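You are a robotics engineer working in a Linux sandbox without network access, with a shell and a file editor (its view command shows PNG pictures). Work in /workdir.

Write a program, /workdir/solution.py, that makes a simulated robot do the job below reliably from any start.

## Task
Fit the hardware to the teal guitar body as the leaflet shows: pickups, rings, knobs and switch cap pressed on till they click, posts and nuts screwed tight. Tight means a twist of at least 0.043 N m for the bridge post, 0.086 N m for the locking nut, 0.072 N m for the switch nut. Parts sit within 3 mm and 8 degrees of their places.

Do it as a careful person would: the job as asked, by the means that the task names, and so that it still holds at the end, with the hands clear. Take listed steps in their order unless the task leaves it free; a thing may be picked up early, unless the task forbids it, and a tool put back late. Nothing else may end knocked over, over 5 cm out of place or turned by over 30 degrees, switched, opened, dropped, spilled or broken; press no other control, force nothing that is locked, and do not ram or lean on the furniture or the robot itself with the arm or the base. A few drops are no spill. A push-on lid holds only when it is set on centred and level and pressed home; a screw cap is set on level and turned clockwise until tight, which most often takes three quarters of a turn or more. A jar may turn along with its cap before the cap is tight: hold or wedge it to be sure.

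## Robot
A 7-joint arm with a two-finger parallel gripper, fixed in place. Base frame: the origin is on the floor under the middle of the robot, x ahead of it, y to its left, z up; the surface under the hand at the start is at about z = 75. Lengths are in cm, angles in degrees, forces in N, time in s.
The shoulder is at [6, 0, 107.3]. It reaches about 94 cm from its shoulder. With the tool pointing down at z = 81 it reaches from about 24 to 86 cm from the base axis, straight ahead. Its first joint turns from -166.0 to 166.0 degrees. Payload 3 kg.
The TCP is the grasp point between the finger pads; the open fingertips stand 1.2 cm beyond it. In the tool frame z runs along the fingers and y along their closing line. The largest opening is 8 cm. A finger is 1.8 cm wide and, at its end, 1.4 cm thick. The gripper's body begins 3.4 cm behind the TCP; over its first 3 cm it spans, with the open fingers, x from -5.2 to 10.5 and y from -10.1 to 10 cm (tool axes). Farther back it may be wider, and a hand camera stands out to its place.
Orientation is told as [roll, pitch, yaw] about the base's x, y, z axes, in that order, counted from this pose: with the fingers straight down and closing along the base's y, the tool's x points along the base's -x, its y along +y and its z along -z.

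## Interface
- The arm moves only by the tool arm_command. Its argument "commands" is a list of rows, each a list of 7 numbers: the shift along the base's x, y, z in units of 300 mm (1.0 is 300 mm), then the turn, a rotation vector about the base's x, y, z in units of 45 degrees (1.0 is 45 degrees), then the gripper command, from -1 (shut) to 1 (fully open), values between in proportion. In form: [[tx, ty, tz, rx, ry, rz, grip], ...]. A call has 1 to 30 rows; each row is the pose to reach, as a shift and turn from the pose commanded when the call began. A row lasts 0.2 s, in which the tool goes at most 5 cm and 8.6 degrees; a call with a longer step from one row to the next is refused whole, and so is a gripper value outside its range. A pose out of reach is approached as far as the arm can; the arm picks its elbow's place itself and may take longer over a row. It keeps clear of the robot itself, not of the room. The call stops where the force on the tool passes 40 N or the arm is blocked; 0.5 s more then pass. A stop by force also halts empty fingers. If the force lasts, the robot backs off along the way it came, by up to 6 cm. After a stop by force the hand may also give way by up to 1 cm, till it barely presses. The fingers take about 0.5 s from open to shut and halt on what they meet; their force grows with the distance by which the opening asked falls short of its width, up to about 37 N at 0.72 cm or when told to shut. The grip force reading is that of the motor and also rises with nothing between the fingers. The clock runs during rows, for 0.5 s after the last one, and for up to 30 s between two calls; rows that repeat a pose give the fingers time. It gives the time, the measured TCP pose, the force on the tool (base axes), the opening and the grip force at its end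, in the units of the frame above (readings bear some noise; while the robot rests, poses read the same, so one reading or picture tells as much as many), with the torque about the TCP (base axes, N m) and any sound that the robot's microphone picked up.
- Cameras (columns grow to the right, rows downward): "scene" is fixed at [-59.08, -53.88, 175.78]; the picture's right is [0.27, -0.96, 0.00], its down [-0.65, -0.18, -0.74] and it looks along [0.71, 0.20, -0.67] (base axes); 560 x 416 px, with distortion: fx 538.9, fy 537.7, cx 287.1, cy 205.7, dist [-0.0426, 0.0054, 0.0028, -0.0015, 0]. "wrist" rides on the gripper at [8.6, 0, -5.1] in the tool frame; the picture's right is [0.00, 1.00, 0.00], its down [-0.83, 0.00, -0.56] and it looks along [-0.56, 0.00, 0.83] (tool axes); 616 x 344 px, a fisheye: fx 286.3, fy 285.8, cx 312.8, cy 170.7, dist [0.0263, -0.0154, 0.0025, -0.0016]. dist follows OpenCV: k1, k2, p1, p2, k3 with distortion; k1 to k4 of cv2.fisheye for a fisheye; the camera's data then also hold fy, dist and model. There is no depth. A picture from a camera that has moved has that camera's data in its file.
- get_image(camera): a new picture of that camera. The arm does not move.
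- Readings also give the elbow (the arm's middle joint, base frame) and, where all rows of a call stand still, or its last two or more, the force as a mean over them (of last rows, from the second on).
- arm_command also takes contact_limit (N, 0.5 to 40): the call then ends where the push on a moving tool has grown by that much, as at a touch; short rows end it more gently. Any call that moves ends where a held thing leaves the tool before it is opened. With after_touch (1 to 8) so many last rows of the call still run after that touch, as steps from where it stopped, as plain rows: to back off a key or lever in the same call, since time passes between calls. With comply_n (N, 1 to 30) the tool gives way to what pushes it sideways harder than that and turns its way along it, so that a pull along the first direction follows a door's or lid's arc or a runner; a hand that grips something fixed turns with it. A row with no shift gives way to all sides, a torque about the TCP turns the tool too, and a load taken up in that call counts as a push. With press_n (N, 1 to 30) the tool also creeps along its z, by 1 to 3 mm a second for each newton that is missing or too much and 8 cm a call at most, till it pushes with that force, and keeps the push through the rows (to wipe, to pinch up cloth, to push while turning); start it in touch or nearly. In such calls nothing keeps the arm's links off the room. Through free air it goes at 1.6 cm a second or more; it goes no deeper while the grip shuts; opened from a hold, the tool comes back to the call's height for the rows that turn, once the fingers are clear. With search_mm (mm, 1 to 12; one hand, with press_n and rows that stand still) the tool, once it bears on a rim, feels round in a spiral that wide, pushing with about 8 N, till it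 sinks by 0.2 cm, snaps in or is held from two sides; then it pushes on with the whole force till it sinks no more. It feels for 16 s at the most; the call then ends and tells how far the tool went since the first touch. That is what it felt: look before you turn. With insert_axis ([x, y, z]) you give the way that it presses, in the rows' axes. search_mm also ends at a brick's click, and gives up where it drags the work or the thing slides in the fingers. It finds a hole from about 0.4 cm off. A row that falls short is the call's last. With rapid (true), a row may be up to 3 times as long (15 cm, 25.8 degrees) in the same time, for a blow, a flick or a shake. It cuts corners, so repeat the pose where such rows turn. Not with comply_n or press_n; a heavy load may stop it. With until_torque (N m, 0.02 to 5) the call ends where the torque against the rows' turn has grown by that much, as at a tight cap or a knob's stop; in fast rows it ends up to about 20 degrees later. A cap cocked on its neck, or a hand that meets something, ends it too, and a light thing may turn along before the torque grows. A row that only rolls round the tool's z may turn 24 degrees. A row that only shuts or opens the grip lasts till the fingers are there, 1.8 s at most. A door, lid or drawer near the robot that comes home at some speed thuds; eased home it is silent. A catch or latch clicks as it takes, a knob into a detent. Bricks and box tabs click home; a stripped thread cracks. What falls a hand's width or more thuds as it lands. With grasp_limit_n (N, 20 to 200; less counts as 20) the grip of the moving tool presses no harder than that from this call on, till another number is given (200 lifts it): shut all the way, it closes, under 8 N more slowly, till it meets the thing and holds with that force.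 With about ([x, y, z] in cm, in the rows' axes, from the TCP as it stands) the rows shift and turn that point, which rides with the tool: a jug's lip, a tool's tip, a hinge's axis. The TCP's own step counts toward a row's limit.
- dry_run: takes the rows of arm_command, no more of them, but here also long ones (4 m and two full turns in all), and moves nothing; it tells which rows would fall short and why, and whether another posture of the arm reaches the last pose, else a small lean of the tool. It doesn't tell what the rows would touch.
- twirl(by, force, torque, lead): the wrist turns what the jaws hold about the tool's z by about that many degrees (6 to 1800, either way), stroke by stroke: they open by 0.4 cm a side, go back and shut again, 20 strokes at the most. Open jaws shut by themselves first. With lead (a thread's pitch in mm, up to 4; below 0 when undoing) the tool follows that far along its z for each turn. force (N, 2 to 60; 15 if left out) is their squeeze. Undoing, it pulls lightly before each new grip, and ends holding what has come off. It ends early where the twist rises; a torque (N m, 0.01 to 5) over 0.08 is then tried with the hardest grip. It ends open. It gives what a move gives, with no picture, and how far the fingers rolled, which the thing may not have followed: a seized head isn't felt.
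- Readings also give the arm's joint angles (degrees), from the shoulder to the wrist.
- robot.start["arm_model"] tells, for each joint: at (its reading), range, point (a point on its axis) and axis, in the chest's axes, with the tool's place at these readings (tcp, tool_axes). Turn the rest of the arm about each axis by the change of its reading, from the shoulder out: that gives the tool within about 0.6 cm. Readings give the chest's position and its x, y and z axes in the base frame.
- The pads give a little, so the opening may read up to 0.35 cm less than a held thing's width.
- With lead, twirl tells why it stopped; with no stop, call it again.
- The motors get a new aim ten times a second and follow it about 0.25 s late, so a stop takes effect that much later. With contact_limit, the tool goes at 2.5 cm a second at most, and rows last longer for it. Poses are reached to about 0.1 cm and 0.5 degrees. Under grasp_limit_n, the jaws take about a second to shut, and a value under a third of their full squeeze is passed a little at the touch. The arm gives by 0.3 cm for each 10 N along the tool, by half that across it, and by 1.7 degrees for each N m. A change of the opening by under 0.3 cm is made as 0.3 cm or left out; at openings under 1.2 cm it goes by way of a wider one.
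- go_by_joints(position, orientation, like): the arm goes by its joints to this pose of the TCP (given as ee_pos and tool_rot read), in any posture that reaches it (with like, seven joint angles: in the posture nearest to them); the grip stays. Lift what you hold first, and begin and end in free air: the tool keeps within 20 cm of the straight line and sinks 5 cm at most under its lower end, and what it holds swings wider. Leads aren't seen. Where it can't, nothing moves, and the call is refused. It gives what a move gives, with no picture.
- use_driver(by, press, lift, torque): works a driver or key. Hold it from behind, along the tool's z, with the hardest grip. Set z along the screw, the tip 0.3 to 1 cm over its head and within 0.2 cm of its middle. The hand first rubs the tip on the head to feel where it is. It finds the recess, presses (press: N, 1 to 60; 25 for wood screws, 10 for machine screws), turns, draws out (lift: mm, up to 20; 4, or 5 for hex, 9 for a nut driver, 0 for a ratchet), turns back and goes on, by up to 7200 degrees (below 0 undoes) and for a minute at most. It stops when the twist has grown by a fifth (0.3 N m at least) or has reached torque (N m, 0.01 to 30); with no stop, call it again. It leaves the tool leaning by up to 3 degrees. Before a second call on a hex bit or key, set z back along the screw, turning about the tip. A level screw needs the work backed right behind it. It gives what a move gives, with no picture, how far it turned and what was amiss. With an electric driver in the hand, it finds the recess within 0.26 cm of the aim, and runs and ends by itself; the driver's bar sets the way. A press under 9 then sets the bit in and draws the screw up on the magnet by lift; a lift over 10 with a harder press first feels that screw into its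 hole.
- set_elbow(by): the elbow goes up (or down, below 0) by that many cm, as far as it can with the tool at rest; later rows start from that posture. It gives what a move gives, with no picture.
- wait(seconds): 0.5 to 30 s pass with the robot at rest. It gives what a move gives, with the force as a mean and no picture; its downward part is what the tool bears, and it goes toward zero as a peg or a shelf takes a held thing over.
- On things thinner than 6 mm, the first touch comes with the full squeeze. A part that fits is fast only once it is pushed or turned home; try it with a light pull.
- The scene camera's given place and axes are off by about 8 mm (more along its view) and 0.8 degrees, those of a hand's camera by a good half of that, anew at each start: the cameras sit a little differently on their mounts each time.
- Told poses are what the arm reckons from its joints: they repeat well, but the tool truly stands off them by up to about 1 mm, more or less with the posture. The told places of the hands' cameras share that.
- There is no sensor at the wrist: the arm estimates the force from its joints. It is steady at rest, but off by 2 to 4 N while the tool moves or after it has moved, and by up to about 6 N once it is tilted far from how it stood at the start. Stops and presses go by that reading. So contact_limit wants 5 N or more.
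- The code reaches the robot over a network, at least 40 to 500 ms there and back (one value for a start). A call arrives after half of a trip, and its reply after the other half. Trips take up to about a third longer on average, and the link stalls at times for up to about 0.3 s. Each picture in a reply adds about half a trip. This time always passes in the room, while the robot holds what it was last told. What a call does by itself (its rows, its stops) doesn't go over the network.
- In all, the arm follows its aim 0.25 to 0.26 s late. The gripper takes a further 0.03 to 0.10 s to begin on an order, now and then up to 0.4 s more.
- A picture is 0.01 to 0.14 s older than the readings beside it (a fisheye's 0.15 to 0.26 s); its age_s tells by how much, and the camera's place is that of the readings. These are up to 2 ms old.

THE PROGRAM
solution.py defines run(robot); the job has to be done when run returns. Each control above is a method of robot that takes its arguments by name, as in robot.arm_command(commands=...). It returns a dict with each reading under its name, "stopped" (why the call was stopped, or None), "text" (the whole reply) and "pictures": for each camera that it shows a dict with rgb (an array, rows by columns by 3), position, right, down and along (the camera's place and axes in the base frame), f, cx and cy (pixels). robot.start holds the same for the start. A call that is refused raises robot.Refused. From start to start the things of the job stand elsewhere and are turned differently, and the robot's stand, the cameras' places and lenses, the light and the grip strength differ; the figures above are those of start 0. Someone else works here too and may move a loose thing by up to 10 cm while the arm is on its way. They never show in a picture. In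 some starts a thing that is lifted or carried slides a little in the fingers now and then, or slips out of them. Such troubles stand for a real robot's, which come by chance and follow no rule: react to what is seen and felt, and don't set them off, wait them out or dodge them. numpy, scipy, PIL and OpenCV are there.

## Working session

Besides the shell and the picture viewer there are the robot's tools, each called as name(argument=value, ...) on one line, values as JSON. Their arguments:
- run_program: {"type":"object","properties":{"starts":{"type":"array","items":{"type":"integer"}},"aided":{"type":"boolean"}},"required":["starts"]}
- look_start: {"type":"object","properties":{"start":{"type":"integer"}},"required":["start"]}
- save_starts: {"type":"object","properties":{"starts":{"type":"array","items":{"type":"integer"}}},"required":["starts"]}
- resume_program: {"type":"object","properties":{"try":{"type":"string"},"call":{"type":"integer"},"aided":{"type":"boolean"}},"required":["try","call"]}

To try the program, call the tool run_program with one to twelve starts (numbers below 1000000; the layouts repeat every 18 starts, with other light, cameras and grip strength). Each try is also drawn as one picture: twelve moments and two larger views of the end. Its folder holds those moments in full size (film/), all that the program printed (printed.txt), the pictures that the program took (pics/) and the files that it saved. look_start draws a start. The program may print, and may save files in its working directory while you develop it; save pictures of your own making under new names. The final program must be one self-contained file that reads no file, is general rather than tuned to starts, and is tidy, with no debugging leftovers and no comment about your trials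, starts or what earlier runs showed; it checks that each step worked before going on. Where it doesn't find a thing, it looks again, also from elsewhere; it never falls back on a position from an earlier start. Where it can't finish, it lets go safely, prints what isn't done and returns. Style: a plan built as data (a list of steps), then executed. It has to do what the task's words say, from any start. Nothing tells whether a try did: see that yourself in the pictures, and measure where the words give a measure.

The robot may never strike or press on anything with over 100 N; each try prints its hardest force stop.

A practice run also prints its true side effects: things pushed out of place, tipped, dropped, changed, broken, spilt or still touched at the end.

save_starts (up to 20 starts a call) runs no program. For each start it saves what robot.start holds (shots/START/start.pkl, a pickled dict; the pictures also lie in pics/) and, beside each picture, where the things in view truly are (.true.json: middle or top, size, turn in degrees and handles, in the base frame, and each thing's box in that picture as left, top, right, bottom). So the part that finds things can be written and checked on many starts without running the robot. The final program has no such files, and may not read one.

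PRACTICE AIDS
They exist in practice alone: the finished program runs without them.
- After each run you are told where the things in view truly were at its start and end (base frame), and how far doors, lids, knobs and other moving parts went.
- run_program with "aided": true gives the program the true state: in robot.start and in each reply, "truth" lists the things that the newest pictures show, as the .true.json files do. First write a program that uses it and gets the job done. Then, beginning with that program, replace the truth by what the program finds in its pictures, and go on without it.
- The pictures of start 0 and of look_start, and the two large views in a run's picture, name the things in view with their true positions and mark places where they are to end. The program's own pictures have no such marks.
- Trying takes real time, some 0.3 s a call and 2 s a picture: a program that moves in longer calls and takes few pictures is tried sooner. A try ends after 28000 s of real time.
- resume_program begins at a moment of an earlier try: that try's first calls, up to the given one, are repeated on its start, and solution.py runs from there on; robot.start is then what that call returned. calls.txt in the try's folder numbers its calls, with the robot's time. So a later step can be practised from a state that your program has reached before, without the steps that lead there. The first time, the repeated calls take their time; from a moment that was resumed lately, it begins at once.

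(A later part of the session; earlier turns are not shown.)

View /workdir/pics/p10.png

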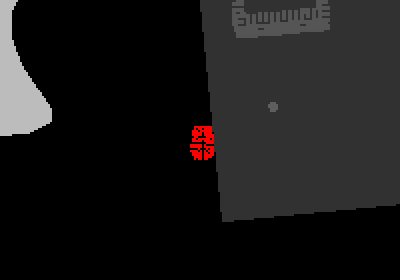

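```bash
cd /workdir && wc -l src/*.py && cat src/10_geometry.py src/30_arm.py src/35_relief.py
```

```text
   103 src/10_geometry.py
    62 src/20_camera.py
   177 src/30_arm.py
   119 src/35_relief.py
   147 src/40_shapes.py
   129 src/50_body.py
    82 src/55_bench.py
   128 src/60_scene.py
   239 src/65_fit.py
   287 src/70_grasp.py
   200 src/75_eye.py
   123 src/80_hand.py
   200 src/85_fitting.py
    30 src/90_plan.py
  2026 total
"""Fits the hardware to the teal guitar body, in the order of the leaflet.

Lengths are in cm, angles in degrees, forces in N. A pose of the tool is [x, y, z, roll, pitch, yaw].
The body's frame has its origin on the top face, x toward the neck and y toward the knobs.
"""
import copy
import functools
import itertools
from typing import NamedTuple

import cv2
import numpy as np
from scipy.optimize import least_squares
from scipy.spatial.transform import Rotation

X, Y, Z = np.eye(3)
FINGERS_DOWN = np.diag([-1.0, 1.0, -1.0])


class Trouble(Exception):
    """A step did not go as it should."""


# ---------------------------------------------------------------- geometry

def unit(v):
    return v / (np.linalg.norm(v, axis=-1, keepdims=True) + 1e-12)


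def turn(axis, degrees):
    return Rotation.from_rotvec(unit(np.asarray(axis, float)) * degrees, degrees=True).as_matrix()


def angle_between(a, b):
    return np.degrees(np.arccos(np.clip(unit(a) @ unit(b), -1, 1)))


def turned_up(direction):
    """A turn that brings this direction of a part to the top."""
    return turn(np.cross(direction, Z) if np.hypot(*direction[:2]) > 1e-6 else Y, angle_between(direction, Z))


def heading(v):
    return np.degrees(np.arctan2(v[1], v[0]))


def wrap(degrees, period=360):
    return (degrees + period / 2) % period - period / 2


def grid(*axes):
    return np.array(list(itertools.product(*axes)), float)


def disc_of_spots(centre, radius, step):
    """Level spots round a centre, the nearest first."""
    offsets = grid(*[np.arange(-radius, radius + step / 2, step)] * 2, [0])
    distances = np.linalg.norm(offsets, axis=1)
    return centre + offsets[np.argsort(distances)[:(distances <= radius).sum()]]


class Frame:
    """A place p with axes R (columns)."""

    def __init__(self, p=(0, 0, 0), R=np.eye(3)):
        self.p, self.R = np.array(p, float), np.array(R, float)

    def __call__(self, points):
        return np.asarray(points, float) @ self.R.T + self.p

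    def __matmul__(self, other):
        return Frame(self(other.p), self.R @ other.R)

    def local(self, points):
        return (np.asarray(points, float) - self.p) @ self.R

    @property
    def inverse(self):
        return Frame(-self.p @ self.R, self.R.T)

    @property
    def up(self):
        return self.R[:, 2]

    @property
    def yaw(self):
        return heading(self.R[:, 0])


def level_frame(x, y, z, yaw):
    return Frame((x, y, z), turn(Z, yaw))


def tool_frame(pose):
    return Frame(pose[:3], Rotation.from_euler("xyz", pose[3:], degrees=True).as_matrix() @ FINGERS_DOWN)


def tool_pose(frame):
    return np.r_[frame.p, Rotation.from_matrix(frame.R @ FINGERS_DOWN).as_euler("xyz", degrees=True)]


def shifted(pose, shift):
    return pose + np.r_[shift, 0, 0, 0]


# ---------------------------------------------------------------- the arm

TIP, PAD = 1.2, 0.9
WIDE_OPEN = 8.0
MISHAPS = ("left the tool", "blocked", "hold nothing")
BUMP = "passed its limit"


def finger_points(opening):
    """Points on the outside of the fingers, in the tool's frame."""
    points = [grid(np.linspace(-PAD, PAD, 5), opening / 2 + np.linspace(0, 1.4, 5), [TIP])]
    for z in (0.8, 0.4, -0.1, -0.7, -1.4, -2.2):
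        points.append(grid((-PAD, 0, PAD), opening / 2 + np.linspace(0, max(1.4, 0.82 - 0.83 * z), 3), [z]))
    points = np.vstack(points)
    return np.vstack([points, points * [1, -1, 1]])


PALM_POINTS = np.vstack([
    grid([-2.2, 0, 2.2], np.linspace(-10.1, 10.1, 13), [-3.5]),
    grid([-3.0, 3.0], np.linspace(-10.1, 10.1, 9), [-6.5, -10]),
    grid([-5.2], [-2.5, 0, 2.5], [-4.4, -8]),
    grid([5, 7, 8.7, 10.4], [-2.2, 0, 2.2], [-4.3]),
    grid([11.5], [-2.2, 0, 2.2], [-6.5]),
    [[6 * np.cos(a), 6 * np.sin(a), z] for a in np.arange(8) * np.pi / 4 for z in (-12, -17, -24)]])


def line(start, end, step=4.0, angle_step=7.5):
    """The rows from one pose to another."""
    change = end - start
    count = max(1, int(np.ceil(max(np.linalg.norm(change[:3]) / step, np.abs(change[3:]).sum() / angle_step))))
    return [start + change * (i + 1) / count for i in range(count)]


class Arm:
    def __init__(self, robot):
        self.robot = robot
        start = robot.start
        self.model = {key: np.array(value, float) for key, value in start["arm_model"].items()}
        self.chest = Frame(start["chest position"], np.array(start["chest axes"]).T)
        self.shoulder = self.chest(self.model["point"][0])
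        self.opening = WIDE_OPEN
        self.clicked = False
        self.note(start)

    def note(self, reply, feeling=False):
        self.reply = reply
        self.pose = np.r_[reply["ee_pos"], reply["tool_rot"]]
        self.joints = np.array(reply["joint angles"], float)
        self.pose[5] = self.unwound(self.pose, self.joints)
        self.width = reply["grip_width"]
        self.stopped = reply["stopped"]
        self.clicked |= any(text.startswith("heard:") and ("click" in text or "snap" in text) for text in reply["text"].splitlines())
        if self.stopped and any(words in self.stopped for words in MISHAPS + (BUMP,) * (not feeling)):
            raise Trouble(self.stopped)

    @property
    def tool(self):
        return tool_frame(self.pose)

    def forward(self, joints):
        """The tool's frame and each joint's point and axis at these joint angles."""
        moved, points, axes = self.chest, [], []
        for point, axis, change in zip(self.model["point"], self.model["axis"], joints - self.model["at"]):
            points.append(moved(point))
            axes.append(moved.R @ axis)
            R = cv2.Rodrigues(axis * np.radians(change))[0]
            moved = moved @ Frame(point - R @ point, R)
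        return moved @ Frame(self.model["tcp"], self.model["tool_axes"].T), np.array(points), np.array(axes)

    def posture(self, pose):
        """The pose with a yaw that the arm can take, and the joint angles there; None out of reach.

        The elbow is up, and swung to the left the more the nearer the hand is, where the arm would else lock.
        """
        goal = tool_frame(pose)
        away = (goal(-20.7 * Z) - self.shoulder) * [1, 1, 0]
        left = np.cross(Z, unit(away))
        swing = np.interp(np.linalg.norm(away), (22, 27, 33, 68), (26, 22, 14, 0))
        low, high = self.model["range"].T + [[4, 4, 4, 36, 20, 6, 10], [-4, -4, -4, -0.5, -20, -6, -10]]
        joints = [heading(away), 25, 0, 130, 0, 30, heading(away) - pose[5]] + min(swing, 18) * np.array([6, 0, -5, 0, 4, 0, -3])
        for _ in range(25):
            tool, points, axes = self.forward(joints)
            error = np.r_[goal.p - tool.p, 30 * cv2.Rodrigues(goal.R @ tool.R.T)[0].ravel(),
                          swing - (points[3] - self.shoulder) @ left]
            if np.linalg.norm(error) < 0.2:
                middle = (low[6] + high[6]) / 2
                joints[6] = middle + wrap(joints[6] - middle)
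                if (joints < low).any() or (joints > high).any():
                    return None
                return np.r_[pose[:5], self.unwound(pose, joints)], joints
            elbow = np.cross(axes, points[3] - points) @ left * (np.arange(7) < 3)
            jacobian = np.c_[np.cross(axes, tool.p - points), 30 * axes, elbow].T
            step = np.degrees(jacobian.T @ np.linalg.solve(jacobian @ jacobian.T + np.eye(7), error))
            joints += step * min(1, 30 / np.abs(step).max())
        return None

    def unwound(self, pose, joints):
        """The pose's yaw within the one turn that the last joint can make."""
        near = heading(pose[:3] - self.shoulder) - joints[6]
        return near + wrap(pose[5] - near)

    def command(self, rows, **options):
        grip = self.opening / 4 - 1
        self.note(self.robot.arm_command(commands=[[*map(float, row), grip] for row in rows], **options), "contact_limit" in options)

    def follow(self, path, **options):
        """Runs through the poses, one a row. Tells whether it got through without a stop."""
        path = list(path)
        while path:
            path = line(self.pose, path[0], 4.8, 8.4) + path[1:]
            start, rows = self.tool, []
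            while path and len(rows) < 30:
                frame = tool_frame(path[0])
                spin = Rotation.from_matrix(frame.R @ start.R.T).as_rotvec(degrees=True)
                if np.linalg.norm(spin) > 170:
                    break
                rows.append(np.r_[(frame.p - start.p) / 30, spin / 45])
                last = path.pop(0)
            self.command(rows, **options)
            if self.stopped or np.abs(self.pose - last).max() > 4:
                return False
        return True

    def move(self, pose, step=4.0, **options):
        return self.follow(line(self.pose, pose, step), **options)

    def swing_to(self, pose, joints):
        """Goes by the joints. Tells whether it got there."""
        try:
            self.note(self.robot.go_by_joints(position=pose[:3].tolist(), like=joints.tolist(),
                                              orientation=wrap(pose[3:]).tolist()))
        except self.robot.Refused:
            return False
        return not self.stopped

    def settle(self, pose):
        """Takes out what is left of the error in reaching a pose."""
        for _ in range(3):
            error = np.abs(pose - self.pose)
            if error[:2].max() < 0.04 and error[2] < 0.07 and error[3:].max() < 0.4:
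                break
            self.follow(line(self.pose, pose) + [pose])

    def shift(self, shift, step=1.0, **options):
        return self.move(shifted(self.pose, shift), step, **options)

    def touch(self, depth):
        """Goes down by this much at most, till two touches agree. Tells whether it stands on something."""
        goal, last = shifted(self.pose, -depth * Z), np.inf
        for step in (0.08, 0.05, 0.05, 0.05, 0.05):
            if self.move(goal, step, contact_limit=5):
                return False
            if last - self.pose[2] < 0.06:
                break
            last = self.pose[2]
        return True

    def rest(self, rows=2, **options):
        self.command([np.zeros(6)] * rows, **options)

    def twirl(self, **options):
        """Tells whether it ended tight. Else an elbow that has crept up meanwhile is put back."""
        elbow = self.reply["elbow"][2]
        self.note(self.robot.twirl(**options))
        self.opening = self.width
        if self.stopped and "twist" in self.stopped:
            return True
        if self.reply["elbow"][2] > elbow + 0.7:
            self.note(self.robot.set_elbow(by=elbow - self.reply["elbow"][2]))
        return False

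    def jaws(self, opening, **options):
        self.opening = float(np.clip(opening, 0, WIDE_OPEN))
        self.rest(**options)
        return self.width


# ---------------------------------------------------------------- keeping clear of things

class Relief:
    """The height of what stands on the table, on a grid in a level frame."""
    CELL = 0.1
    CORNER = np.array([-62.0, -56.0])
    SHAPE = (640, 1240)

    def __init__(self, frame, floor):
        self.frame, self.floor = frame, floor
        self.heights = np.full(self.SHAPE, floor, np.float32)
        self.grown = {}

    def cells(self, points):
        cells = np.rint((self.frame.local(points)[..., :2] - self.CORNER) / self.CELL).astype(int)
        return np.clip(cells[..., 1], 0, self.SHAPE[0] - 1), np.clip(cells[..., 0], 0, self.SHAPE[1] - 1)

    def add_prism(self, outline):
        corners = np.stack(self.cells(outline)[::-1], -1).astype(np.int32)
        left, top, width, length = cv2.boundingRect(corners)
        part = self.heights[top:top + length, left:left + width]
        np.maximum(part, cv2.fillPoly(np.zeros_like(part), [corners], outline[:, 2].max(), offset=(-left, -top)), out=part)

    def add_hollow(self, outline):
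        cv2.fillPoly(self.heights, [np.stack(self.cells(outline)[::-1], -1).astype(np.int32)], outline[0, 2])

    def add_points(self, points):
        for shift in grid((-0.08, 0, 0.08), (-0.08, 0, 0.08), [0]):
            np.maximum.at(self.heights, self.cells(points + shift), points[:, 2])

    def height(self, points, margin=0.0):
        """The highest thing within a margin of each point; with a margin below zero, the lowest."""
        if margin not in self.grown:
            disk = cv2.getStructuringElement(cv2.MORPH_ELLIPSE, (2 * round(abs(margin) / self.CELL) + 1,) * 2)
            self.grown[margin] = (cv2.dilate if margin > 0 else cv2.erode)(self.heights, disk)
        return self.grown[margin][self.cells(points)]

    def gap(self, points, margin=0.0):
        """How far a set of points stays above everything."""
        return (points[..., 2] - self.height(points, margin)).min(-1)


def outside_of_hand(arm, load):
    return np.vstack([PALM_POINTS, finger_points(arm.width)[::3]] + ([] if load is None else [load[::3]]))


def route(arm, goal, relief, load, extra_height):
    """A clear way to above a pose, as low as may be: the pose to rise to, then the postures to swing through."""
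    hand = outside_of_hand(arm, load)

    def clear(start, end):
        for t in np.linspace(0, 1, 3 + int(np.abs(end - start).max() / 5)):
            points = arm.forward(start + (end - start) * t)[0](hand)
            if min(relief.gap(points, 1.4) - 1.0, points[:, 2].min() - relief.floor - 4.5) < extra_height:
                return False
        return True

    def toward(joints, pose):
        tool, points, axes = arm.forward(joints)
        jacobian = np.c_[np.cross(axes, tool.p - points), 30 * axes].T
        wanted = np.r_[pose[:3] - tool.p, 30 * cv2.Rodrigues(arm.tool.R @ tool.R.T)[0].ravel()]
        return joints + np.degrees(jacobian.T @ np.linalg.solve(jacobian @ jacobian.T + 4 * np.eye(6), wanted))

    risen = arm.joints
    for height in np.arange(min(arm.pose[2], goal[2]), relief.floor + 40):
        first, last = (np.r_[pose[:2], max(pose[2], height), pose[3:]] for pose in (arm.pose, goal))
        risen, halfway = toward(risen, first), (first + last) / 2
        halfway[:3] = arm.shoulder + unit((halfway[:3] - arm.shoulder) * [1, 1, 0]) * 48
        halfway[2] = max(first[2], last[2])
        for poses in ([last], [halfway, last]):
            stops = [arm.posture(pose) for pose in poses]
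            if all(stops):
                joints = [risen] + [stop[1] for stop in stops]
                if all(clear(a, b) for a, b in zip(joints, joints[1:])):
                    return first, stops
    raise Trouble("there is no clear way for the hand")


def travel(arm, goal, relief, load=None):
    """Takes the hand to a pose, over everything. load holds the points of what it carries."""
    for extra_height in (0, 2, 5):
        first, stops = route(arm, goal, relief, load, extra_height)
        if first[2] > arm.pose[2] + 0.1:
            arm.move(first, 1.5)
        elif first[2] > arm.pose[2] - 0.1:
            arm.stopped = None
        if not arm.stopped and all(arm.swing_to(*stop) for stop in stops):
            goal = np.r_[goal[:5], stops[-1][0][5]]
            if goal[2] > arm.pose[2] - 0.3 or arm.move(goal, 1.5):
                return goal
        if arm.stopped:
            break
    raise Trouble(f"the hand did not get there: {arm.stopped}")


def viewpoint(arm, lens, relief, load, target, distance, zenith, azimuth):
    """A pose from which the hand's camera sees the target from that side, or None.

    lens is a view whose frame is the camera's mount on the tool.
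    """
    place = target + distance * turn(Z, azimuth) @ turn(Y, zenith) @ Z
    if relief.gap(np.linspace(target, place, 40)[2:]) < 0 and relief.height(target) < target[2]:
        return None
    angles = grid((0, -20, 20), (-20, -10, 0, 10, 20, 30), azimuth + 180 + np.arange(-90, 91, 22.5))
    axes = Rotation.from_euler("xyz", angles, degrees=True).as_matrix() @ FINGERS_DOWN
    tcps = place - axes @ lens.frame.p
    pixels = lens.project(np.einsum("nij,ni->nj", axes, target - tcps)) / lens.centre
    off = np.linalg.norm((pixels - [1, 0.8]) / [0.4, 0.45], axis=1)
    cost = off + np.abs(angles[:, :2]) @ [0.03, 0.02] + np.abs(wrap(angles[:, 2] - arm.pose[5])) / 150
    hand = outside_of_hand(arm, load)
    for i in np.argsort(cost):
        points = Frame(tcps[i], axes[i])(hand)
        if off[i] < 1 and relief.gap(points, 1.4) > 1.1 and points[:, 2].min() > relief.floor + 4.6:
            found = arm.posture(np.r_[tcps[i], angles[i]])
            if found and found[1][3] < 169:
                return found[0]
    return None
```

```bash
cd /workdir && cat src/70_grasp.py; cat dev/t3.py
```

```text
# ---------------------------------------------------------------- choosing how to take a part and where to put it

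PITCHES = np.arange(-28, 53, 4)
SNUG, ROOMY = 0.35, 0.7
TOPPLE_MARGIN = 0.9


class Grasp:
    """The tool's frame at a part, the part's width between the jaws, and the opening on the way there."""

    def __init__(self, tool, width, slack):
        self.tool, self.width, self.opening = tool, width, min(width + 2 * slack, WIDE_OPEN)

    @property
    def away(self):
        """The steepest way up between the jaws."""
        return unit(Z - self.tool.R[:, 1] * self.tool.R[2, 1])


def hand_points(width, slack):
    """The hand about to shut on something, with the room that the jaws shut through."""
    return np.vstack([finger_points(min(width + 2 * slack, WIDE_OPEN)), PALM_POINTS,
                      grid(np.linspace(-PAD, PAD, 5), (-width / 2 - 0.1, width / 2 + 0.1), (TIP, 0.6, 0))])


def gaps(relief, places, turns, points, margin):
    """How far these points stay above the relief in each of many poses."""
    points = points.astype(np.float32)
    return np.concatenate([relief.gap(points @ turns[i:i + 500].transpose(0, 2, 1) + places[i:i + 500, None], margin)
                           for i in range(0, len(places), 500)] + [[]])


def reachable(arm, tool, away=Z):
    return all(arm.posture(tool_pose(Frame(tool.p + height * away, tool.R))) for height in (0, 4))


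def hand_turn(closing, pitch=0):
    """The tool's axes for jaws that close along this line."""
    down = unit(closing * closing[2] - Z)
    return np.c_[np.cross(closing, down), closing, down] @ turn(Y, pitch)


def closing_lines(shape, frame):
    """The lines, near to level, along which the jaws can hold a part: each with the width and the spots that bear."""
    lines = []
    for axis in (0, 2) if shape.round else (0, 1, 2):
        width, radial = shape.size[axis], shape.round and axis == 0
        across = [np.arange(0.05 - size / 2, size / 2, max(0.1, size / 30)) for size in shape.size]
        across[axis] = [width / 2 - 0.06]
        across[1] = [0] if radial else across[1]
        spots = grid(*across)
        spots = spots[shape.material(*spots.T) != AIR]
        spots[:, axis] = 0
        if radial:
            level = np.cross(frame.up, Z) if abs(frame.up[2]) < 0.999 else X
            ways = [turn(frame.up, spin) @ unit(level) for spin in range(0, 360, 15)]
        else:
            ways = [frame.R[:, axis], -frame.R[:, axis]]
        lines += [(way, width, frame(spots)) for way in ways if abs(way[2]) < 0.5 and width < WIDE_OPEN - 0.8]
    return lines


def possible_grasps(part, closing, width, spots):
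    """Poses of the tool in which the pads bear well on these spots, and what speaks against each.

    At each pitch, one of the depths has the fingertips just clear of the part's lowest level.
    """
    level, turns = hand_turn(closing), np.array([hand_turn(closing, pitch) for pitch in PITCHES])
    reach = np.abs((spots - part.frame.p) @ level[:, 0]).max() + PAD
    offsets = grid(np.linspace(-reach, reach, 25), [0], 0.14 * np.arange(-18, 5)) @ level.T
    lowest = part.frame.p[2] + (finger_points(width + 2 * SNUG) @ turns[:, 2].T).min(0)
    deepest = (part.points[:, 2].min() + 0.13 - lowest) / level[2, 2]
    places = part.frame.p + (offsets + (deepest % 0.14)[:, None, None] * level[:, 2]).reshape(-1, 3)
    turns = np.repeat(turns, len(offsets), 0)
    local = (spots[::1 + len(spots) // 150] - places[:, None]) @ turns
    depth = np.minimum(PAD - np.abs(local[..., 0]), np.minimum(TIP - local[..., 2], local[..., 2] + 1.0))
    bearing = np.sort(depth)[:, -min(4, depth.shape[1])]
    off_middle = np.abs((places + 0.6 * turns[..., 2] - part.frame.p) @ level[:, 0])
    cost = (np.interp(bearing, (0.1, 0.25, 0.5), (6, 1, 0)) + 0.7 * off_middle + 3 * abs(closing[2]) +
            np.repeat(np.abs(PITCHES), len(offsets)) / 60)
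    return places[bearing > 0.1], turns[bearing > 0.1], cost[bearing > 0.1]


def best_setting_down(part, places, turns, hand):
    """For each grasp, the tool's pitch at which the part is set down nearest to upright, and what speaks against it."""
    shape, frame = part.shape, part.frame
    spots, best = frame(shape.skin(2)[0]), np.tile([np.inf, 0.0], (len(places), 1))
    for pitch in PITCHES:
        up_in_tool = hand_turn(Y, pitch)[2]
        up = turns @ up_in_tool
        lean, rest = shape.nearest_rest(up @ frame.R)
        drop = (spots @ up.T).min(0) - (places * up).sum(1) - (hand @ up_in_tool).min() + 0.1
        steps_left = np.degrees(np.arccos(np.abs(rest[:, 2]) if shape.reversible else rest[:, 2])) / 10
        cost = steps_left + lean / 6 + 6 * np.maximum(drop + 0.1, 0) + abs(pitch) / 60
        cost[(lean > 13) | (drop > 0.45)] = np.inf
        better = cost < best[:, 0]
        best[better] = np.c_[cost, np.full(len(cost), pitch)][better]
    return best.T


def grasps_for_turning(arm, relief, part, chance):
    """Clear grasps within reach, the best first: what speaks against it, the grasp, the pitch for setting down."""
    found = []
    for closing, width, spots in closing_lines(part.shape, part.frame):
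        places, turns, cost = possible_grasps(part, closing, width, spots)
        snug, roomy = hand_points(width, SNUG), hand_points(width, ROOMY)
        clear = gaps(relief, places, turns, snug, 0.1) > 0.1
        if clear.any():
            places, turns, cost = places[clear], turns[clear], cost[clear]
            down_cost, pitches = best_setting_down(part, places, turns, snug)
            room = gaps(relief, places, turns, roomy, 0.4) > 0.1
            cost += down_cost + 1.5 * ~room + 2.5 * (gaps(relief, places, turns, snug, 0.3) < 0.1) + (width > 6) + chance.uniform(0, 0.5)
            for _, i in {turns[i].tobytes(): i for i in np.argsort(-cost) if cost[i] < np.inf}.items():
                found.append((cost[i], Grasp(Frame(places[i], turns[i]), width, ROOMY if room[i] else SNUG), pitches[i]))
    found.sort(key=lambda entry: entry[0])
    return itertools.islice((entry for entry in found if reachable(arm, entry[1].tool, entry[1].away)), 12)


def grasp_for_fitting(arm, relief, part, width, tips, pitch):
    """A grasp of an upright part across this width, with the tips this far over its foot; None if there is no room."""
    shape, frame = part.shape, part.frame
    if not shape.upright(frame):
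        return None
    tip = frame.p + (tips + PAD * np.sin(np.radians(pitch)) - shape.size[2] / 2) * Z
    natural = heading(tip - arm.shoulder)
    yaws = natural + np.arange(-180, 180, 15) if shape.round else frame.yaw + np.array([90, -90])
    for slack, margin in ((ROOMY, 0.4), (SNUG, 0.2)):
        for yaw in sorted(yaws, key=lambda yaw: abs(wrap(yaw - natural))):
            tool = tool_frame(np.r_[tip, 0, pitch, yaw]) @ Frame(-TIP * Z)
            if relief.gap(tool(hand_points(shape.size[0], slack)), margin) > min(tips, 0.1) - 0.1 and reachable(arm, tool):
                return Grasp(tool, width, slack + (shape.size[0] - width) / 2)
    return None


def free_spots(arm, scene, relief, radius, near, chance):
    """Level places on the table and the racks, the best first: with room round them, well in reach, not far off."""
    spots = scene.edge(grid(np.arange(-54, 54), np.arange(-48, 0), [0]))
    spots[:, 2] = relief.height(spots)
    room = np.zeros(len(spots))
    for level in (scene.table, scene.table + RACK_HEIGHT):
        flat = cv2.distanceTransform(np.uint8(np.abs(relief.heights - level) < 0.05), cv2.DIST_L2, 5)
        room = np.maximum(room, flat[relief.cells(spots)] * relief.CELL)
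    distance = np.linalg.norm((spots - arm.shoulder)[:, :2], axis=1)
    cost = (2 * np.maximum(radius + 3.2 - room, 0) + np.maximum(np.abs(distance - 52) - 6, 0) / 3 +
            np.linalg.norm(spots - near, axis=1) / 15 + np.abs(scene.body.local(spots)[:, 1]).clip(12) / 5 + chance.uniform(0, 0.5, len(spots)))
    usable = (room > radius + 0.6) & scene.on_table(spots, radius + 4)
    spots, apart = spots[usable][np.argsort(cost[usable])], []
    while len(spots) and len(apart) < 30:
        apart.append(spots[0])
        spots = spots[np.linalg.norm(spots - spots[0], axis=1) > 3]
    return apart


def any_way_round(arm, spots, pitch):
    """Spots, each with the yaws of the tool to try there. A tool that leans much reaches best from the side."""
    swings = sorted(range(-180, 180, 30), key=lambda swing: abs(abs(swing) - 90 * (abs(pitch) > 20)))
    return [(spot, heading(spot - arm.shoulder) + swing) for spot in spots for swing in swings]


def along_rack_edges(arm, scene, relief, side, chance):
    """Spots at the racks' edges with room to topple a bar, and the yaw that turns this side of the tool outward.

    At a corner the bar's end sticks out, so that the jaws can get at it afterward.
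    """
    found = []
    zone = grid(np.arange(-5.2, 7.3, 0.4), np.arange(-4.8, 4.9, 0.4), [0])
    for rack, quarter in itertools.product(scene.racks.values(), range(4)):
        out, along = np.roll(RACK, quarter) / 2
        for y in np.linspace(1.7 - along, along - 1.7, 9):
            edge = rack @ level_frame(0, 0, 0, 90 * quarter) @ Frame((out, y, 0))
            if relief.gap(edge(zone), 0.4) > -0.05 and scene.on_table(edge(zone), 1).all():
                cost = abs(np.linalg.norm((edge.p - arm.shoulder)[:2]) - 52) / 8 + 3 * (abs(y) < along - 2) + chance.uniform()
                found.append((cost, edge(-TOPPLE_MARGIN * X), edge.yaw - 90 * side))
    return [place[1:] for place in sorted(found, key=lambda place: place[0])]


def ways_to_set_down(arm, relief, places, load, width, pitch):
    """The tool's frames at this pitch in which its load, or else its fingers, just touch one of these places."""
    hand, R = hand_points(width, ROOMY), hand_turn(Y, pitch)
    middle = (load.min(0) + load.max(0)) / 2
    lowest = min((load @ R[2]).min(), (hand @ R[2]).min())
    for spot, yaw in places:
        turned = turn(Z, yaw) @ R
        tool = Frame(spot - (turned @ middle) * (1, 1, 0) - lowest * Z, turned)
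        if relief.gap(tool(hand), 0.4) > -0.05 and relief.gap(tool(PALM_POINTS), 1.4) > 0.1 and reachable(arm, tool):
            yield tool


def come_to_rest(shape, frame, relief):
    """Where a part that is let go of in this frame will lie."""
    rest = shape.nearest_rest(frame.R[2:])[1][0]
    if shape.round:
        rest = turn(Z, heading(frame.R[2])) @ rest
    frame = Frame(frame.p, turned_up(frame.R @ rest) @ frame.R)
    return Frame(frame.p - (frame(shape.points)[:, 2].min() - relief.height(frame.p)) * Z, frame.R)


def has_to_topple(part):
    """Whether it is a bar, too long to be taken by its ends, that lies flat on a wrong side."""
    lean, rest = part.shape.nearest_rest(part.frame.R[2:])
    return part.shape.size[1] > 4 * part.shape.size[0] and rest[0, 2] < 0.5 and lean[0] < 5


def way_to_topple(arm, scene, relief, part, chance):
    """A grasp of a bar, the tool's frame for setting it at a rack's edge, and the way to push it; None if none is found."""
    for _, grasp, pitch in grasps_for_turning(arm, relief, part, chance):
        hold = grasp.tool.inverse @ part.frame
        under_side = -1 if hold.R[1, 2] > 0 else 1
        places = along_rack_edges(arm, scene, relief, under_side, chance)
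        for tool in ways_to_set_down(arm, relief, places, hold(part.shape.points), grasp.width, pitch):
            return grasp, tool, under_side * tool.R[:, 1]
    return None


def work_left(arm, scene, relief, part, chance):
    """What speaks against the next move for a part that lies so."""
    if part.shape.upright(part.frame):
        return 0
    if has_to_topple(part):
        return 0 if way_to_topple(arm, scene, relief, part, chance) else np.inf
    beyond_one_move = max(angle_between(part.frame.up, Z) - 90, 0) / 10
    return next(grasps_for_turning(arm, relief, part, chance), [np.inf])[0] - beyond_one_move


def way_to_turn(arm, scene, relief, part, chance):
    """A grasp, and the tool's frame for setting the part down where it is best off; None if none is found."""
    spots = free_spots(arm, scene, relief, 0.8 * part.shape.radius, part.frame.p, chance)
    for _, grasp, pitch in grasps_for_turning(arm, relief, part, chance):
        hold, rated = grasp.tool.inverse @ part.frame, []
        tools = ways_to_set_down(arm, relief, any_way_round(arm, spots, pitch), hold(part.shape.points), grasp.width, pitch)
        for tool in itertools.islice(tools, 0, 48, 2):
            laid = Part(part.shape, part.side, come_to_rest(part.shape, tool @ hold, relief))
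            rated.append((work_left(arm, scene, relief, laid, chance), tool))
            if min(cost for cost, _ in rated) < 4.5 + len(rated) / 8:
                break
        if rated:
            return grasp, min(rated, key=lambda entry: entry[0])[1]
    return None


def way_from_under(relief, part):
    """The least shift that brings a part out from under what overhangs it."""
    points = part.points
    points = points[points[:, 2] > points[:, 2].max() - 0.1] + 0.1 * Z
    if part.shape is RING:
        for shift in disc_of_spots(np.zeros(3), 3, 0.15):
            if relief.gap(points + shift, 0.1) > 0:
                return shift
    return np.zeros(3)


def way_to_drag(arm, scene, relief, part, chance):
    """A pose of the shut fingers on top of a part, and a shift that takes the part to where it has more room."""
    points, fingers = part.frame(part.shape.skin(2)[0]), hand_points(0, 0)
    level = relief.height(points[points[:, 2].argmin()], -0.2)
    room = cv2.distanceTransform(np.uint8(np.abs(relief.heights - level) < 0.05), cv2.DIST_L2, 5) * relief.CELL
    shifts = np.array([length * turn(Z, part.frame.yaw + angle) @ X for length, angle in grid((1.5, 2.5, 3.5, 5, 7, 10, 13, 16), range(0, 360, 15))])
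    paths = points + shifts[:, None, None] * np.linspace(0.1, 1, 10)[:, None, None]
    free = relief.gap(paths).min(1) > min(relief.gap(points, 0.1), 0) - 0.15
    free &= scene.on_table(paths[:, -1], 2).all(1)
    tcps = at_height(part.frame.p + shifts, level + 0.3 + TIP)
    hemmed_in = np.array([[gaps(relief, tcps + aside * part.frame.R[:, 1], np.tile(hand_turn(closing), (len(tcps), 1, 1)),
                                hand_points(width, ROOMY), 0.3) < 0 for closing, width, _ in closing_lines(part.shape, part.frame)]
                          for aside in np.array([0, -0.35, 0.35]) * (part.shape.size[1] - part.shape.size[0])]).all(1)
    distance = np.linalg.norm((tcps - arm.shoulder)[:, :2], axis=1)
    cost = (np.linalg.norm(shifts, axis=1) / 6 - np.minimum(room[relief.cells(paths[:, -1])].min(1), 2.8) +
            1.5 * hemmed_in[0] + 6 * hemmed_in.all(0) + np.maximum(np.abs(distance - 52) - 14, 0) / 3 + chance.uniform(0, 0.3, len(shifts)))
    top = part.points[part.points[:, 2] > part.points[:, 2].max() - 0.15]
    middle = top[np.linalg.norm(top - top.mean(0), axis=1).argmin()]
    place = np.r_[middle[:2], top[:, 2].max() + TIP]
    for shift in shifts[free][np.argsort(cost[free])][:12]:
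        for off, swing in itertools.product((0, 0.4, 0.75), sorted(range(-180, 180, 20), key=abs)):
            pose = np.r_[place + off * unit(shift), 0, 0, heading(place - arm.shoulder) + swing]
            tools = [tool_frame(shifted(pose, share * shift)) for share in (0, 0.5, 1)]
            if all(relief.gap(tool(fingers), 0.2) > 0.15 for tool in tools) and all(reachable(arm, tool) for tool in tools):
                return pose, shift
    raise Trouble(f"the fingers cannot get at the {part.shape.name}")


def attitude_at(arm, body, place):
    """The pitch and yaw of the tool for work at a place on the body. It leans only where the arm cannot do without."""
    for pitch, yaw in itertools.product((0, 12), (body.yaw - 90, body.yaw + 90)):
        if all(arm.posture(np.r_[body((*place, height)), 0, pitch, yaw]) for height in (1, 8)):
            return pitch, yaw
    raise Trouble("a place on the body is out of reach")
from rl import *
R=Run(20,4); arm=R.arm(); sc=R.scene(3)
arm.pose=np.array([42.75, 32.86, 83.45, 0.2, -19.9, 177.3]); arm.joints=np.array([64.7, 23.7, -26.3, 126.1, 29.8, 52.3, -160.9]); arm.width=2.3
goal=np.array([41.09, 31.94, 78.5, -0.0, 0.0, -90.51])
for h in (78.5,80,83,86,90,100): 
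    p=arm.posture(np.r_[goal[:2],h,goal[3:]]); print(h,p and p[1])
rel=sc.relief()
try: print(route(arm,goal,rel,None,0))
except Trouble as e: print(e)
part=[p for p in sc.parts if p.shape is CAP][0]; rel=sc.relief(part)
img=cv2.cvtColor(np.clip((rel.heights-75)*45,0,255).astype(np.uint8),cv2.COLOR_GRAY2BGR)
r,c=rel.cells(part.points); img[r,c]=(0,0,255); r0,c0=int(r.mean()),int(c.mean())
cv2.imwrite('/workdir/pics/p10.png',cv2.resize(img[r0-70:r0+70,c0-100:c0+100],None,fx=2,fy=2,interpolation=0))
```

```bash
cd /workdir && cat src/75_eye.py src/80_hand.py
```

```text
# ---------------------------------------------------------------- looking

CALIBRATION_SIGHTS = [(16, 30, 10), (17, 0, 10), (22, 30, 90), (17, 0, 180), (16, 30, 180)]
SURVEY_SIGHTS = [(-7, -11, 0), (6, -11, -45), (8, 0, -90), (6, 11, 0), (-7, 11, 45), (-4, 0, 0)]
RACK_ABOUT = 34
BARE_SPOT = (5.9, 6.8)


class Eye:
    """Looks with the hand's camera and keeps the scene up to date."""

    def __init__(self, robot, arm):
        self.robot, self.arm = robot, arm
        wrist = View(robot.start["pictures"]["wrist"])
        self.lens, self.mount_error = wrist.moved(arm.tool.inverse @ wrist.frame), Frame()
        self.scene = Scene(self.spot_body())

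    def picture(self, load=None):
        view = View(self.robot.get_image(camera="wrist")["pictures"]["wrist"])
        view.usable = unblocked(view, self.arm.tool, self.arm.width, load)
        return view.corrected(self.mount_error)

    def room_picture(self):
        return View(self.robot.get_image(camera="scene")["pictures"]["scene"])

    def look(self, sights, load=None):
        """Pictures for each (target, distance, zenith, azimuth) that the camera can get near to."""
        views, relief = [], self.scene.relief()
        for target, distance, zenith, azimuth in sights:
            for farther, aside in itertools.product((0, 4), (0, 30, -30, 60, -60)):
                pose = viewpoint(self.arm, self.lens, relief, load, target, distance + farther, zenith, azimuth + aside)
                if pose is not None:
                    travel(self.arm, pose, relief, load)
                    if load is None and self.arm.opening < WIDE_OPEN:
                        self.arm.jaws(WIDE_OPEN)
                    views.append(self.picture(load))
                    break
        return views

    def spot_body(self):
        """The body's frame from afar. Where it does not show, the hand goes aside, high up, and both cameras look again."""
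        views = [View(data) for data in self.robot.start["pictures"].values()]
        for bearing in (45, -45, 0):
            body, share = find_body(views)
            if share > 0.35:
                return body
            self.arm.swing_to(*self.arm.posture(np.r_[turn(Z, bearing) @ (48, 0, TABLE_ABOUT + 45), 0, 0, bearing]))
            views += [self.picture(), self.room_picture()]
        body, share = find_body(views)
        if share < 0.25:
            raise Trouble("the body is nowhere to be seen")
        return body

    def view_whole_body(self, load=None):
        body = self.scene.body
        views = self.look([(body.p, 32, 15, body.yaw + 90)], load)
        found, share = find_body(views + [self.room_picture()] * (not views), body)
        if share < 0.5:
            found = find_body(views + [self.room_picture()])[0]
        self.scene.move_body(level_frame(*found.p[:2], body.p[2], found.yaw))
        return views

    def feel_top(self):
        """The height of the body's top, by a touch with the fingertips."""
        arm, body = self.arm, self.scene.body
        arm.jaws(0)
        travel(arm, np.r_[body((*BARE_SPOT, TIP + 1.5)), 0, attitude_at(arm, body, BARE_SPOT)], self.scene.relief())
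        if not arm.touch(2.5):
            raise Trouble("the body's top was not felt")
        return arm.tool(finger_points(0))[:, 2].min()

    def set_up(self):
        """Finds the body, checks the camera against it, and finds the racks, the leaflet and the parts."""
        scene = self.scene
        wide = self.view_whole_body()
        scene.guess_bench()
        close = self.look([(scene.body(BETWEEN_CAVITIES), distance, zenith, scene.body.yaw + azimuth)
                           for distance, zenith, azimuth in CALIBRATION_SIGHTS])
        scene.body, error, count = fit_rims(close, scene.body, scene.blocks(), ALL_UNKNOWNS)
        if count < 180:
            raise Trouble("the body's cavities did not show plainly")
        close, wide = self.correct_mount(error, close, wide)
        scene.body = level_frame(*scene.body.p[:2], self.feel_top(), scene.body.yaw)
        surveys = {side: self.survey(scene.body((side * RACK_ABOUT, 0, 0))) for side in (NECK, TAIL)}
        wide += self.look([(scene.body((2, -22, 5)), 26, 50, scene.body.yaw + 90)])
        telling = [view for view in wide + surveys[NECK] + surveys[TAIL] if fit_rims([view], scene.body, scene.blocks())[2] > 50]
        scene.body, error, _ = fit_rims(close + telling, scene.body, scene.blocks(), PLACE_AND_MOUNT)
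        wide, surveys[NECK], surveys[TAIL] = self.correct_mount(error, wide, surveys[NECK], surveys[TAIL])
        scene.tint = wood_tint(surveys[NECK] + surveys[TAIL])
        scene.edge = find_table_edge(wide + surveys[NECK] + surveys[TAIL], scene.body)[0]
        scene.sheet, scene.sheet_size = find_leaflet(wide + surveys[NECK] + surveys[TAIL], scene.body)[0], LEAFLET
        scene.racks = {side: find_rack(views, scene.body, side)[0] for side, views in surveys.items()}
        for side, views in surveys.items():
            self.take_stock(views, scene.racks[side].p, [part for part in scene.parts if part.side == side and not part.frame])

    def correct_mount(self, error, *batches):
        self.mount_error = self.mount_error @ error
        return [[view.corrected(error) for view in views] for views in batches]

    def survey(self, centre):
        body = self.scene.body
        x, y, _ = body.local(centre)
        side = 1 if x > 0 else -1
        return self.look([(body((x + side * along, np.clip(y + across, -12, 17), 1 - BODY_THICKNESS)), 23, 18,
                           body.yaw + 90 + side * aside) for along, across, aside in SURVEY_SIGHTS])

    def take_stock(self, views, centre, missing, on_body=False, decoys=()):
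        """Checks the loose parts that are known round a place, and looks there for those that are gone or missing."""
        scene = self.scene
        centre = np.r_[centre[:2], scene.table + (BODY_THICKNESS if on_body else RACK_HEIGHT) + 0.3]
        known = [part for part in scene.others() if not part.seat and np.linalg.norm(part.frame.p - centre) < 17]
        evidence = Evidence(views, scene, centre, 24, 0.1, *known)
        for decoy in decoys:
            evidence.forget(decoy)
        spots = disc_of_spots(centre, 22, 0.5)
        spots = spots[scene.on_table(spots, 0) & (evidence.relief.height(spots) < scene.table + 7) & (on_body | ~scene.on_body(spots))]

        def accept(part, frame, merit, quality):
            if merit < 2.5 or quality < 0.22:
                return False
            part.frame = frame
            evidence.forget(part)
            return True

        gone = [part for part in known if not accept(part, *evidence.search(part.shape, part.frame.p + NEARBY, 1))]
        for part in sorted(missing + gone, key=scene.parts.index):
            accept(part, *evidence.scan(part.shape, spots))

    def sightings(self, part, decoys):
        """Puts a part at one place after another where it may be: as known, near there, on the racks, on the body."""
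        scene = self.scene
        if part.frame:
            yield
        places = [(scene.racks[part.side].p, False), (scene.body.p, True), (scene.racks[-part.side].p, False)]
        if part.last_seen is not None:
            places.insert(0, (part.last_seen, scene.on_body(part.last_seen)))
        for centre, on_body in places:
            views = self.survey(centre)
            for _ in range(2):
                self.take_stock(views, centre, [part], on_body, decoys)
                if not part.frame:
                    break
                yield

    def look_closely(self, part):
        """A loose part's frame and how well it fits there. In doubt, or where it is not upright, it takes more pictures."""
        shape, frame, views = part.shape, part.frame, []
        for closer_look in (False, True):
            centre, bearing = frame.p, heading(frame.p - self.arm.shoulder)
            if not closer_look:
                sides = [(30, bearing + azimuth) for azimuth in (90, 210, 330)]
            elif abs(frame.up[2]) < 0.5:
                sides = [(50, heading(frame.up) + azimuth) for azimuth in (0, 180)]
            else:
                sides = [(40, bearing + azimuth) for azimuth in (270, 150, 30)]
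            views += self.look([(centre, 15 if shape.radius < 3 else 17, *side) for side in sides])
            evidence = Evidence(views, self.scene, centre, shape.radius + 4, 0.05, part)
            frame, merit, quality = evidence.search(shape, centre + NEARBY)
            if quality < 0.55:
                found = evidence.scan(shape, disc_of_spots(centre, 3.3, 0.3))
                frame, merit, quality = found if found[1] > merit else (frame, merit, quality)
            if quality < 0.2 or (quality > 0.55 and shape.upright(frame) and len(views) > 2):
                break
        return frame, quality

    def locate(self, part):
        """Finds out just how a loose part lies. A doubtful sighting counts only if there is no better one anywhere."""
        shape, doubtful = part.shape, {}
        for _ in self.sightings(part, doubtful):
            frame, quality = self.look_closely(part)
            if quality > 0.5:
                break
            doubtful[Part(shape, part.side, frame)] = quality
            part.lose(part.frame.p)
        else:
            if max(doubtful.values(), default=0) < 0.35:
                raise Trouble(f"the {shape.name} is nowhere to be seen")
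            frame = max(doubtful, key=doubtful.get).frame
        if part.laid_along is not None and shape is not POST and abs(frame.up[2]) < 0.3 and frame.up @ part.laid_along < -0.7:
            frame = frame @ Frame(R=turn(Y, 180))
        rested = come_to_rest(shape, frame, self.scene.ground())
        part.frame = rested if angle_between(rested.up, frame.up) < 1 and abs(rested.p[2] - frame.p[2]) < 0.25 else frame

    def track_body(self, yaw, load):
        """Finds the body anew from over its cavities, with the hand turned as it will be at work."""
        scene = self.scene
        for _ in range(3):
            pose = np.r_[scene.body(BETWEEN_CAVITIES) + turn(Z, yaw) @ (3.5, 0, 9), 0, 0, yaw]
            if self.arm.posture(pose):
                travel(self.arm, pose, scene.relief(), load)
                views = [self.picture(load)]
            else:
                views = self.look([(scene.body(BETWEEN_CAVITIES), 18, 20, yaw + 180)], load)
            body, _, count = fit_rims(views, scene.body, scene.blocks())
            if count > 35:
                return scene.move_body(body)
            self.view_whole_body(load)
        raise Trouble("the body's cavities did not show plainly")


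# ---------------------------------------------------------------- taking, moving and turning parts

class Hand:
    """hold is the frame of the held part in the tool's frame."""

    def __init__(self, arm, scene):
        self.arm, self.scene, self.chance = arm, scene, np.random.default_rng(0)
        self.part = self.hold = None

    @property
    def load(self):
        return self.hold(self.part.shape.points) if self.part else None

    def go(self, pose):
        return travel(self.arm, pose, self.scene.relief(), self.load)

    def close_on(self, part, grasp):
        """Brings the fingers down round a part and shuts them. Tips that are to be next to the ground feel for it."""
        arm, tool = self.arm, grasp.tool
        arm.jaws(grasp.opening)
        tips = tool(finger_points(grasp.opening))
        above = self.go(tool_pose(Frame(tool.p + (part.points[:, 2].max() - tips[:, 2].min() + 1.2) * grasp.away, tool.R)))
        pose, gap = np.r_[tool.p, above[3:]], self.scene.ground().gap(tips)
        if arm.move(pose, 0.2, contact_limit=6) or arm.move(pose, 0.1, contact_limit=6):
            arm.settle(pose)
        if arm.pose[2] > pose[2] + 0.3:
            arm.move(above, 1.0)
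            raise Trouble(f"the fingers met something on their way to the {part.shape.name}")
        if gap < 0.2 or arm.stopped:
            arm.shift((np.clip(gap, 0.06, 0.2) if arm.touch(max(gap, 0) + 0.5) else 0.5) * Z)
        if not -0.45 < arm.jaws(0) - grasp.width < 0.25:
            arm.jaws(max(grasp.opening, arm.width + 0.6))
            arm.move(above, 1.0)
            raise Trouble(f"the {part.shape.name} was not between the fingers as expected")

    def take(self, part, grasp):
        """Grips a part and lifts it with a light pull. Tells whether it came free."""
        arm = self.arm
        self.close_on(part, grasp)
        self.part, self.hold = part, arm.tool.inverse @ part.frame
        self.hold.p[1] = 0
        shift = way_from_under(self.scene.relief(part), part)
        part.lose(part.frame.p)
        if shift.any():
            arm.shift(shift, 0.3, contact_limit=6)
        return self.lift(1.5)

    def lift(self, height):
        goal = shifted(self.arm.pose, height * Z)
        return any(self.arm.move(goal, 0.2, contact_limit=7) for _ in range(2))

    def release(self, opening):
        """Opens the jaws and takes the part to stay where they held it."""
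        part, self.part = self.part, None
        part.frame = self.arm.tool @ self.hold
        self.arm.jaws(max(opening, self.arm.opening))

    def set_down(self, tool):
        arm, part, width = self.arm, self.part, self.arm.width
        self.go(tool_pose(Frame(tool.p + 1.2 * Z, tool.R)))
        if arm.touch(2.2) and arm.pose[2] > tool.p[2] + 0.8:
            raise Trouble(f"something is in the way where the {part.shape.name} is to lie")
        self.release(width + 0.5)
        arm.jaws(width + 2 * ROOMY)
        part.laid_along = part.frame.up

    def lay_aside(self):
        """Sets the held part down at a free place, at a pitch near the present one."""
        arm, relief = self.arm, self.scene.relief()
        spots = free_spots(arm, self.scene, relief, self.part.shape.radius, arm.pose[:3], self.chance)
        pitch = np.degrees(np.arcsin(arm.tool.R[2, 0]))
        tool = next(ways_to_set_down(arm, relief, any_way_round(arm, spots, pitch), self.load, arm.width, pitch), None)
        if not tool:
            raise Trouble(f"there is no free place for the {self.part.shape.name}")
        self.set_down(tool)

    def carry(self, part, grasp, tool):
        if not self.take(part, grasp):
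            raise Trouble(f"the {part.shape.name} does not come free")
        self.set_down(tool)

    def rearrange(self, part):
        """Brings a part a step nearer to standing upright in the open."""
        situation = self.arm, self.scene, self.scene.relief(part), part, self.chance
        if has_to_topple(part) and (way := way_to_topple(*situation)):
            self.carry(part, *way[:2])
            self.topple(part, way[2])
        elif way := way_to_turn(*situation):
            self.carry(part, *way)
        else:
            self.drag(part, *way_to_drag(*situation))

    def topple(self, part, outward):
        """Pushes a bar that lies between the fingers over the rack's edge, so that it comes to lie on its next side."""
        arm = self.arm
        arm.shift(0.1 * Z)
        arm.jaws(part.shape.size[0] + 4)
        arm.shift((2 + TOPPLE_MARGIN + 0.7) * outward, 0.15, contact_limit=8)
        part.frame = Frame(part.frame.p + (TOPPLE_MARGIN + 1) * outward - RACK_HEIGHT * Z, turn(np.cross(Z, outward), 90) @ part.frame.R)
        part.laid_along = None

    def drag(self, part, pose, shift):
        """Slides a part that the jaws cannot get at into the open, with the fingertips on its top."""
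        arm = self.arm
        arm.jaws(0)
        self.go(shifted(pose, 1.2 * Z))
        if arm.touch(1.9):
            arm.rest(press_n=6)
            arm.shift(shift, 0.25, press_n=6)
            part.frame, part.laid_along = Frame(part.frame.p + shift, part.frame.R), None

    def get_clear(self):
        """After trouble: a part that is still held is laid aside if it comes free, else left, and the hand rises."""
        arm = self.arm
        if self.part and arm.opening == 0 and arm.jaws(0) > 0.3 and self.lift(2.5):
            self.lay_aside()
        elif self.part:
            self.part.lose(arm.pose[:3])
            self.part = None
        arm.jaws(arm.width + 0.6)
        arm.shift(3 * Z, 0.5)
```

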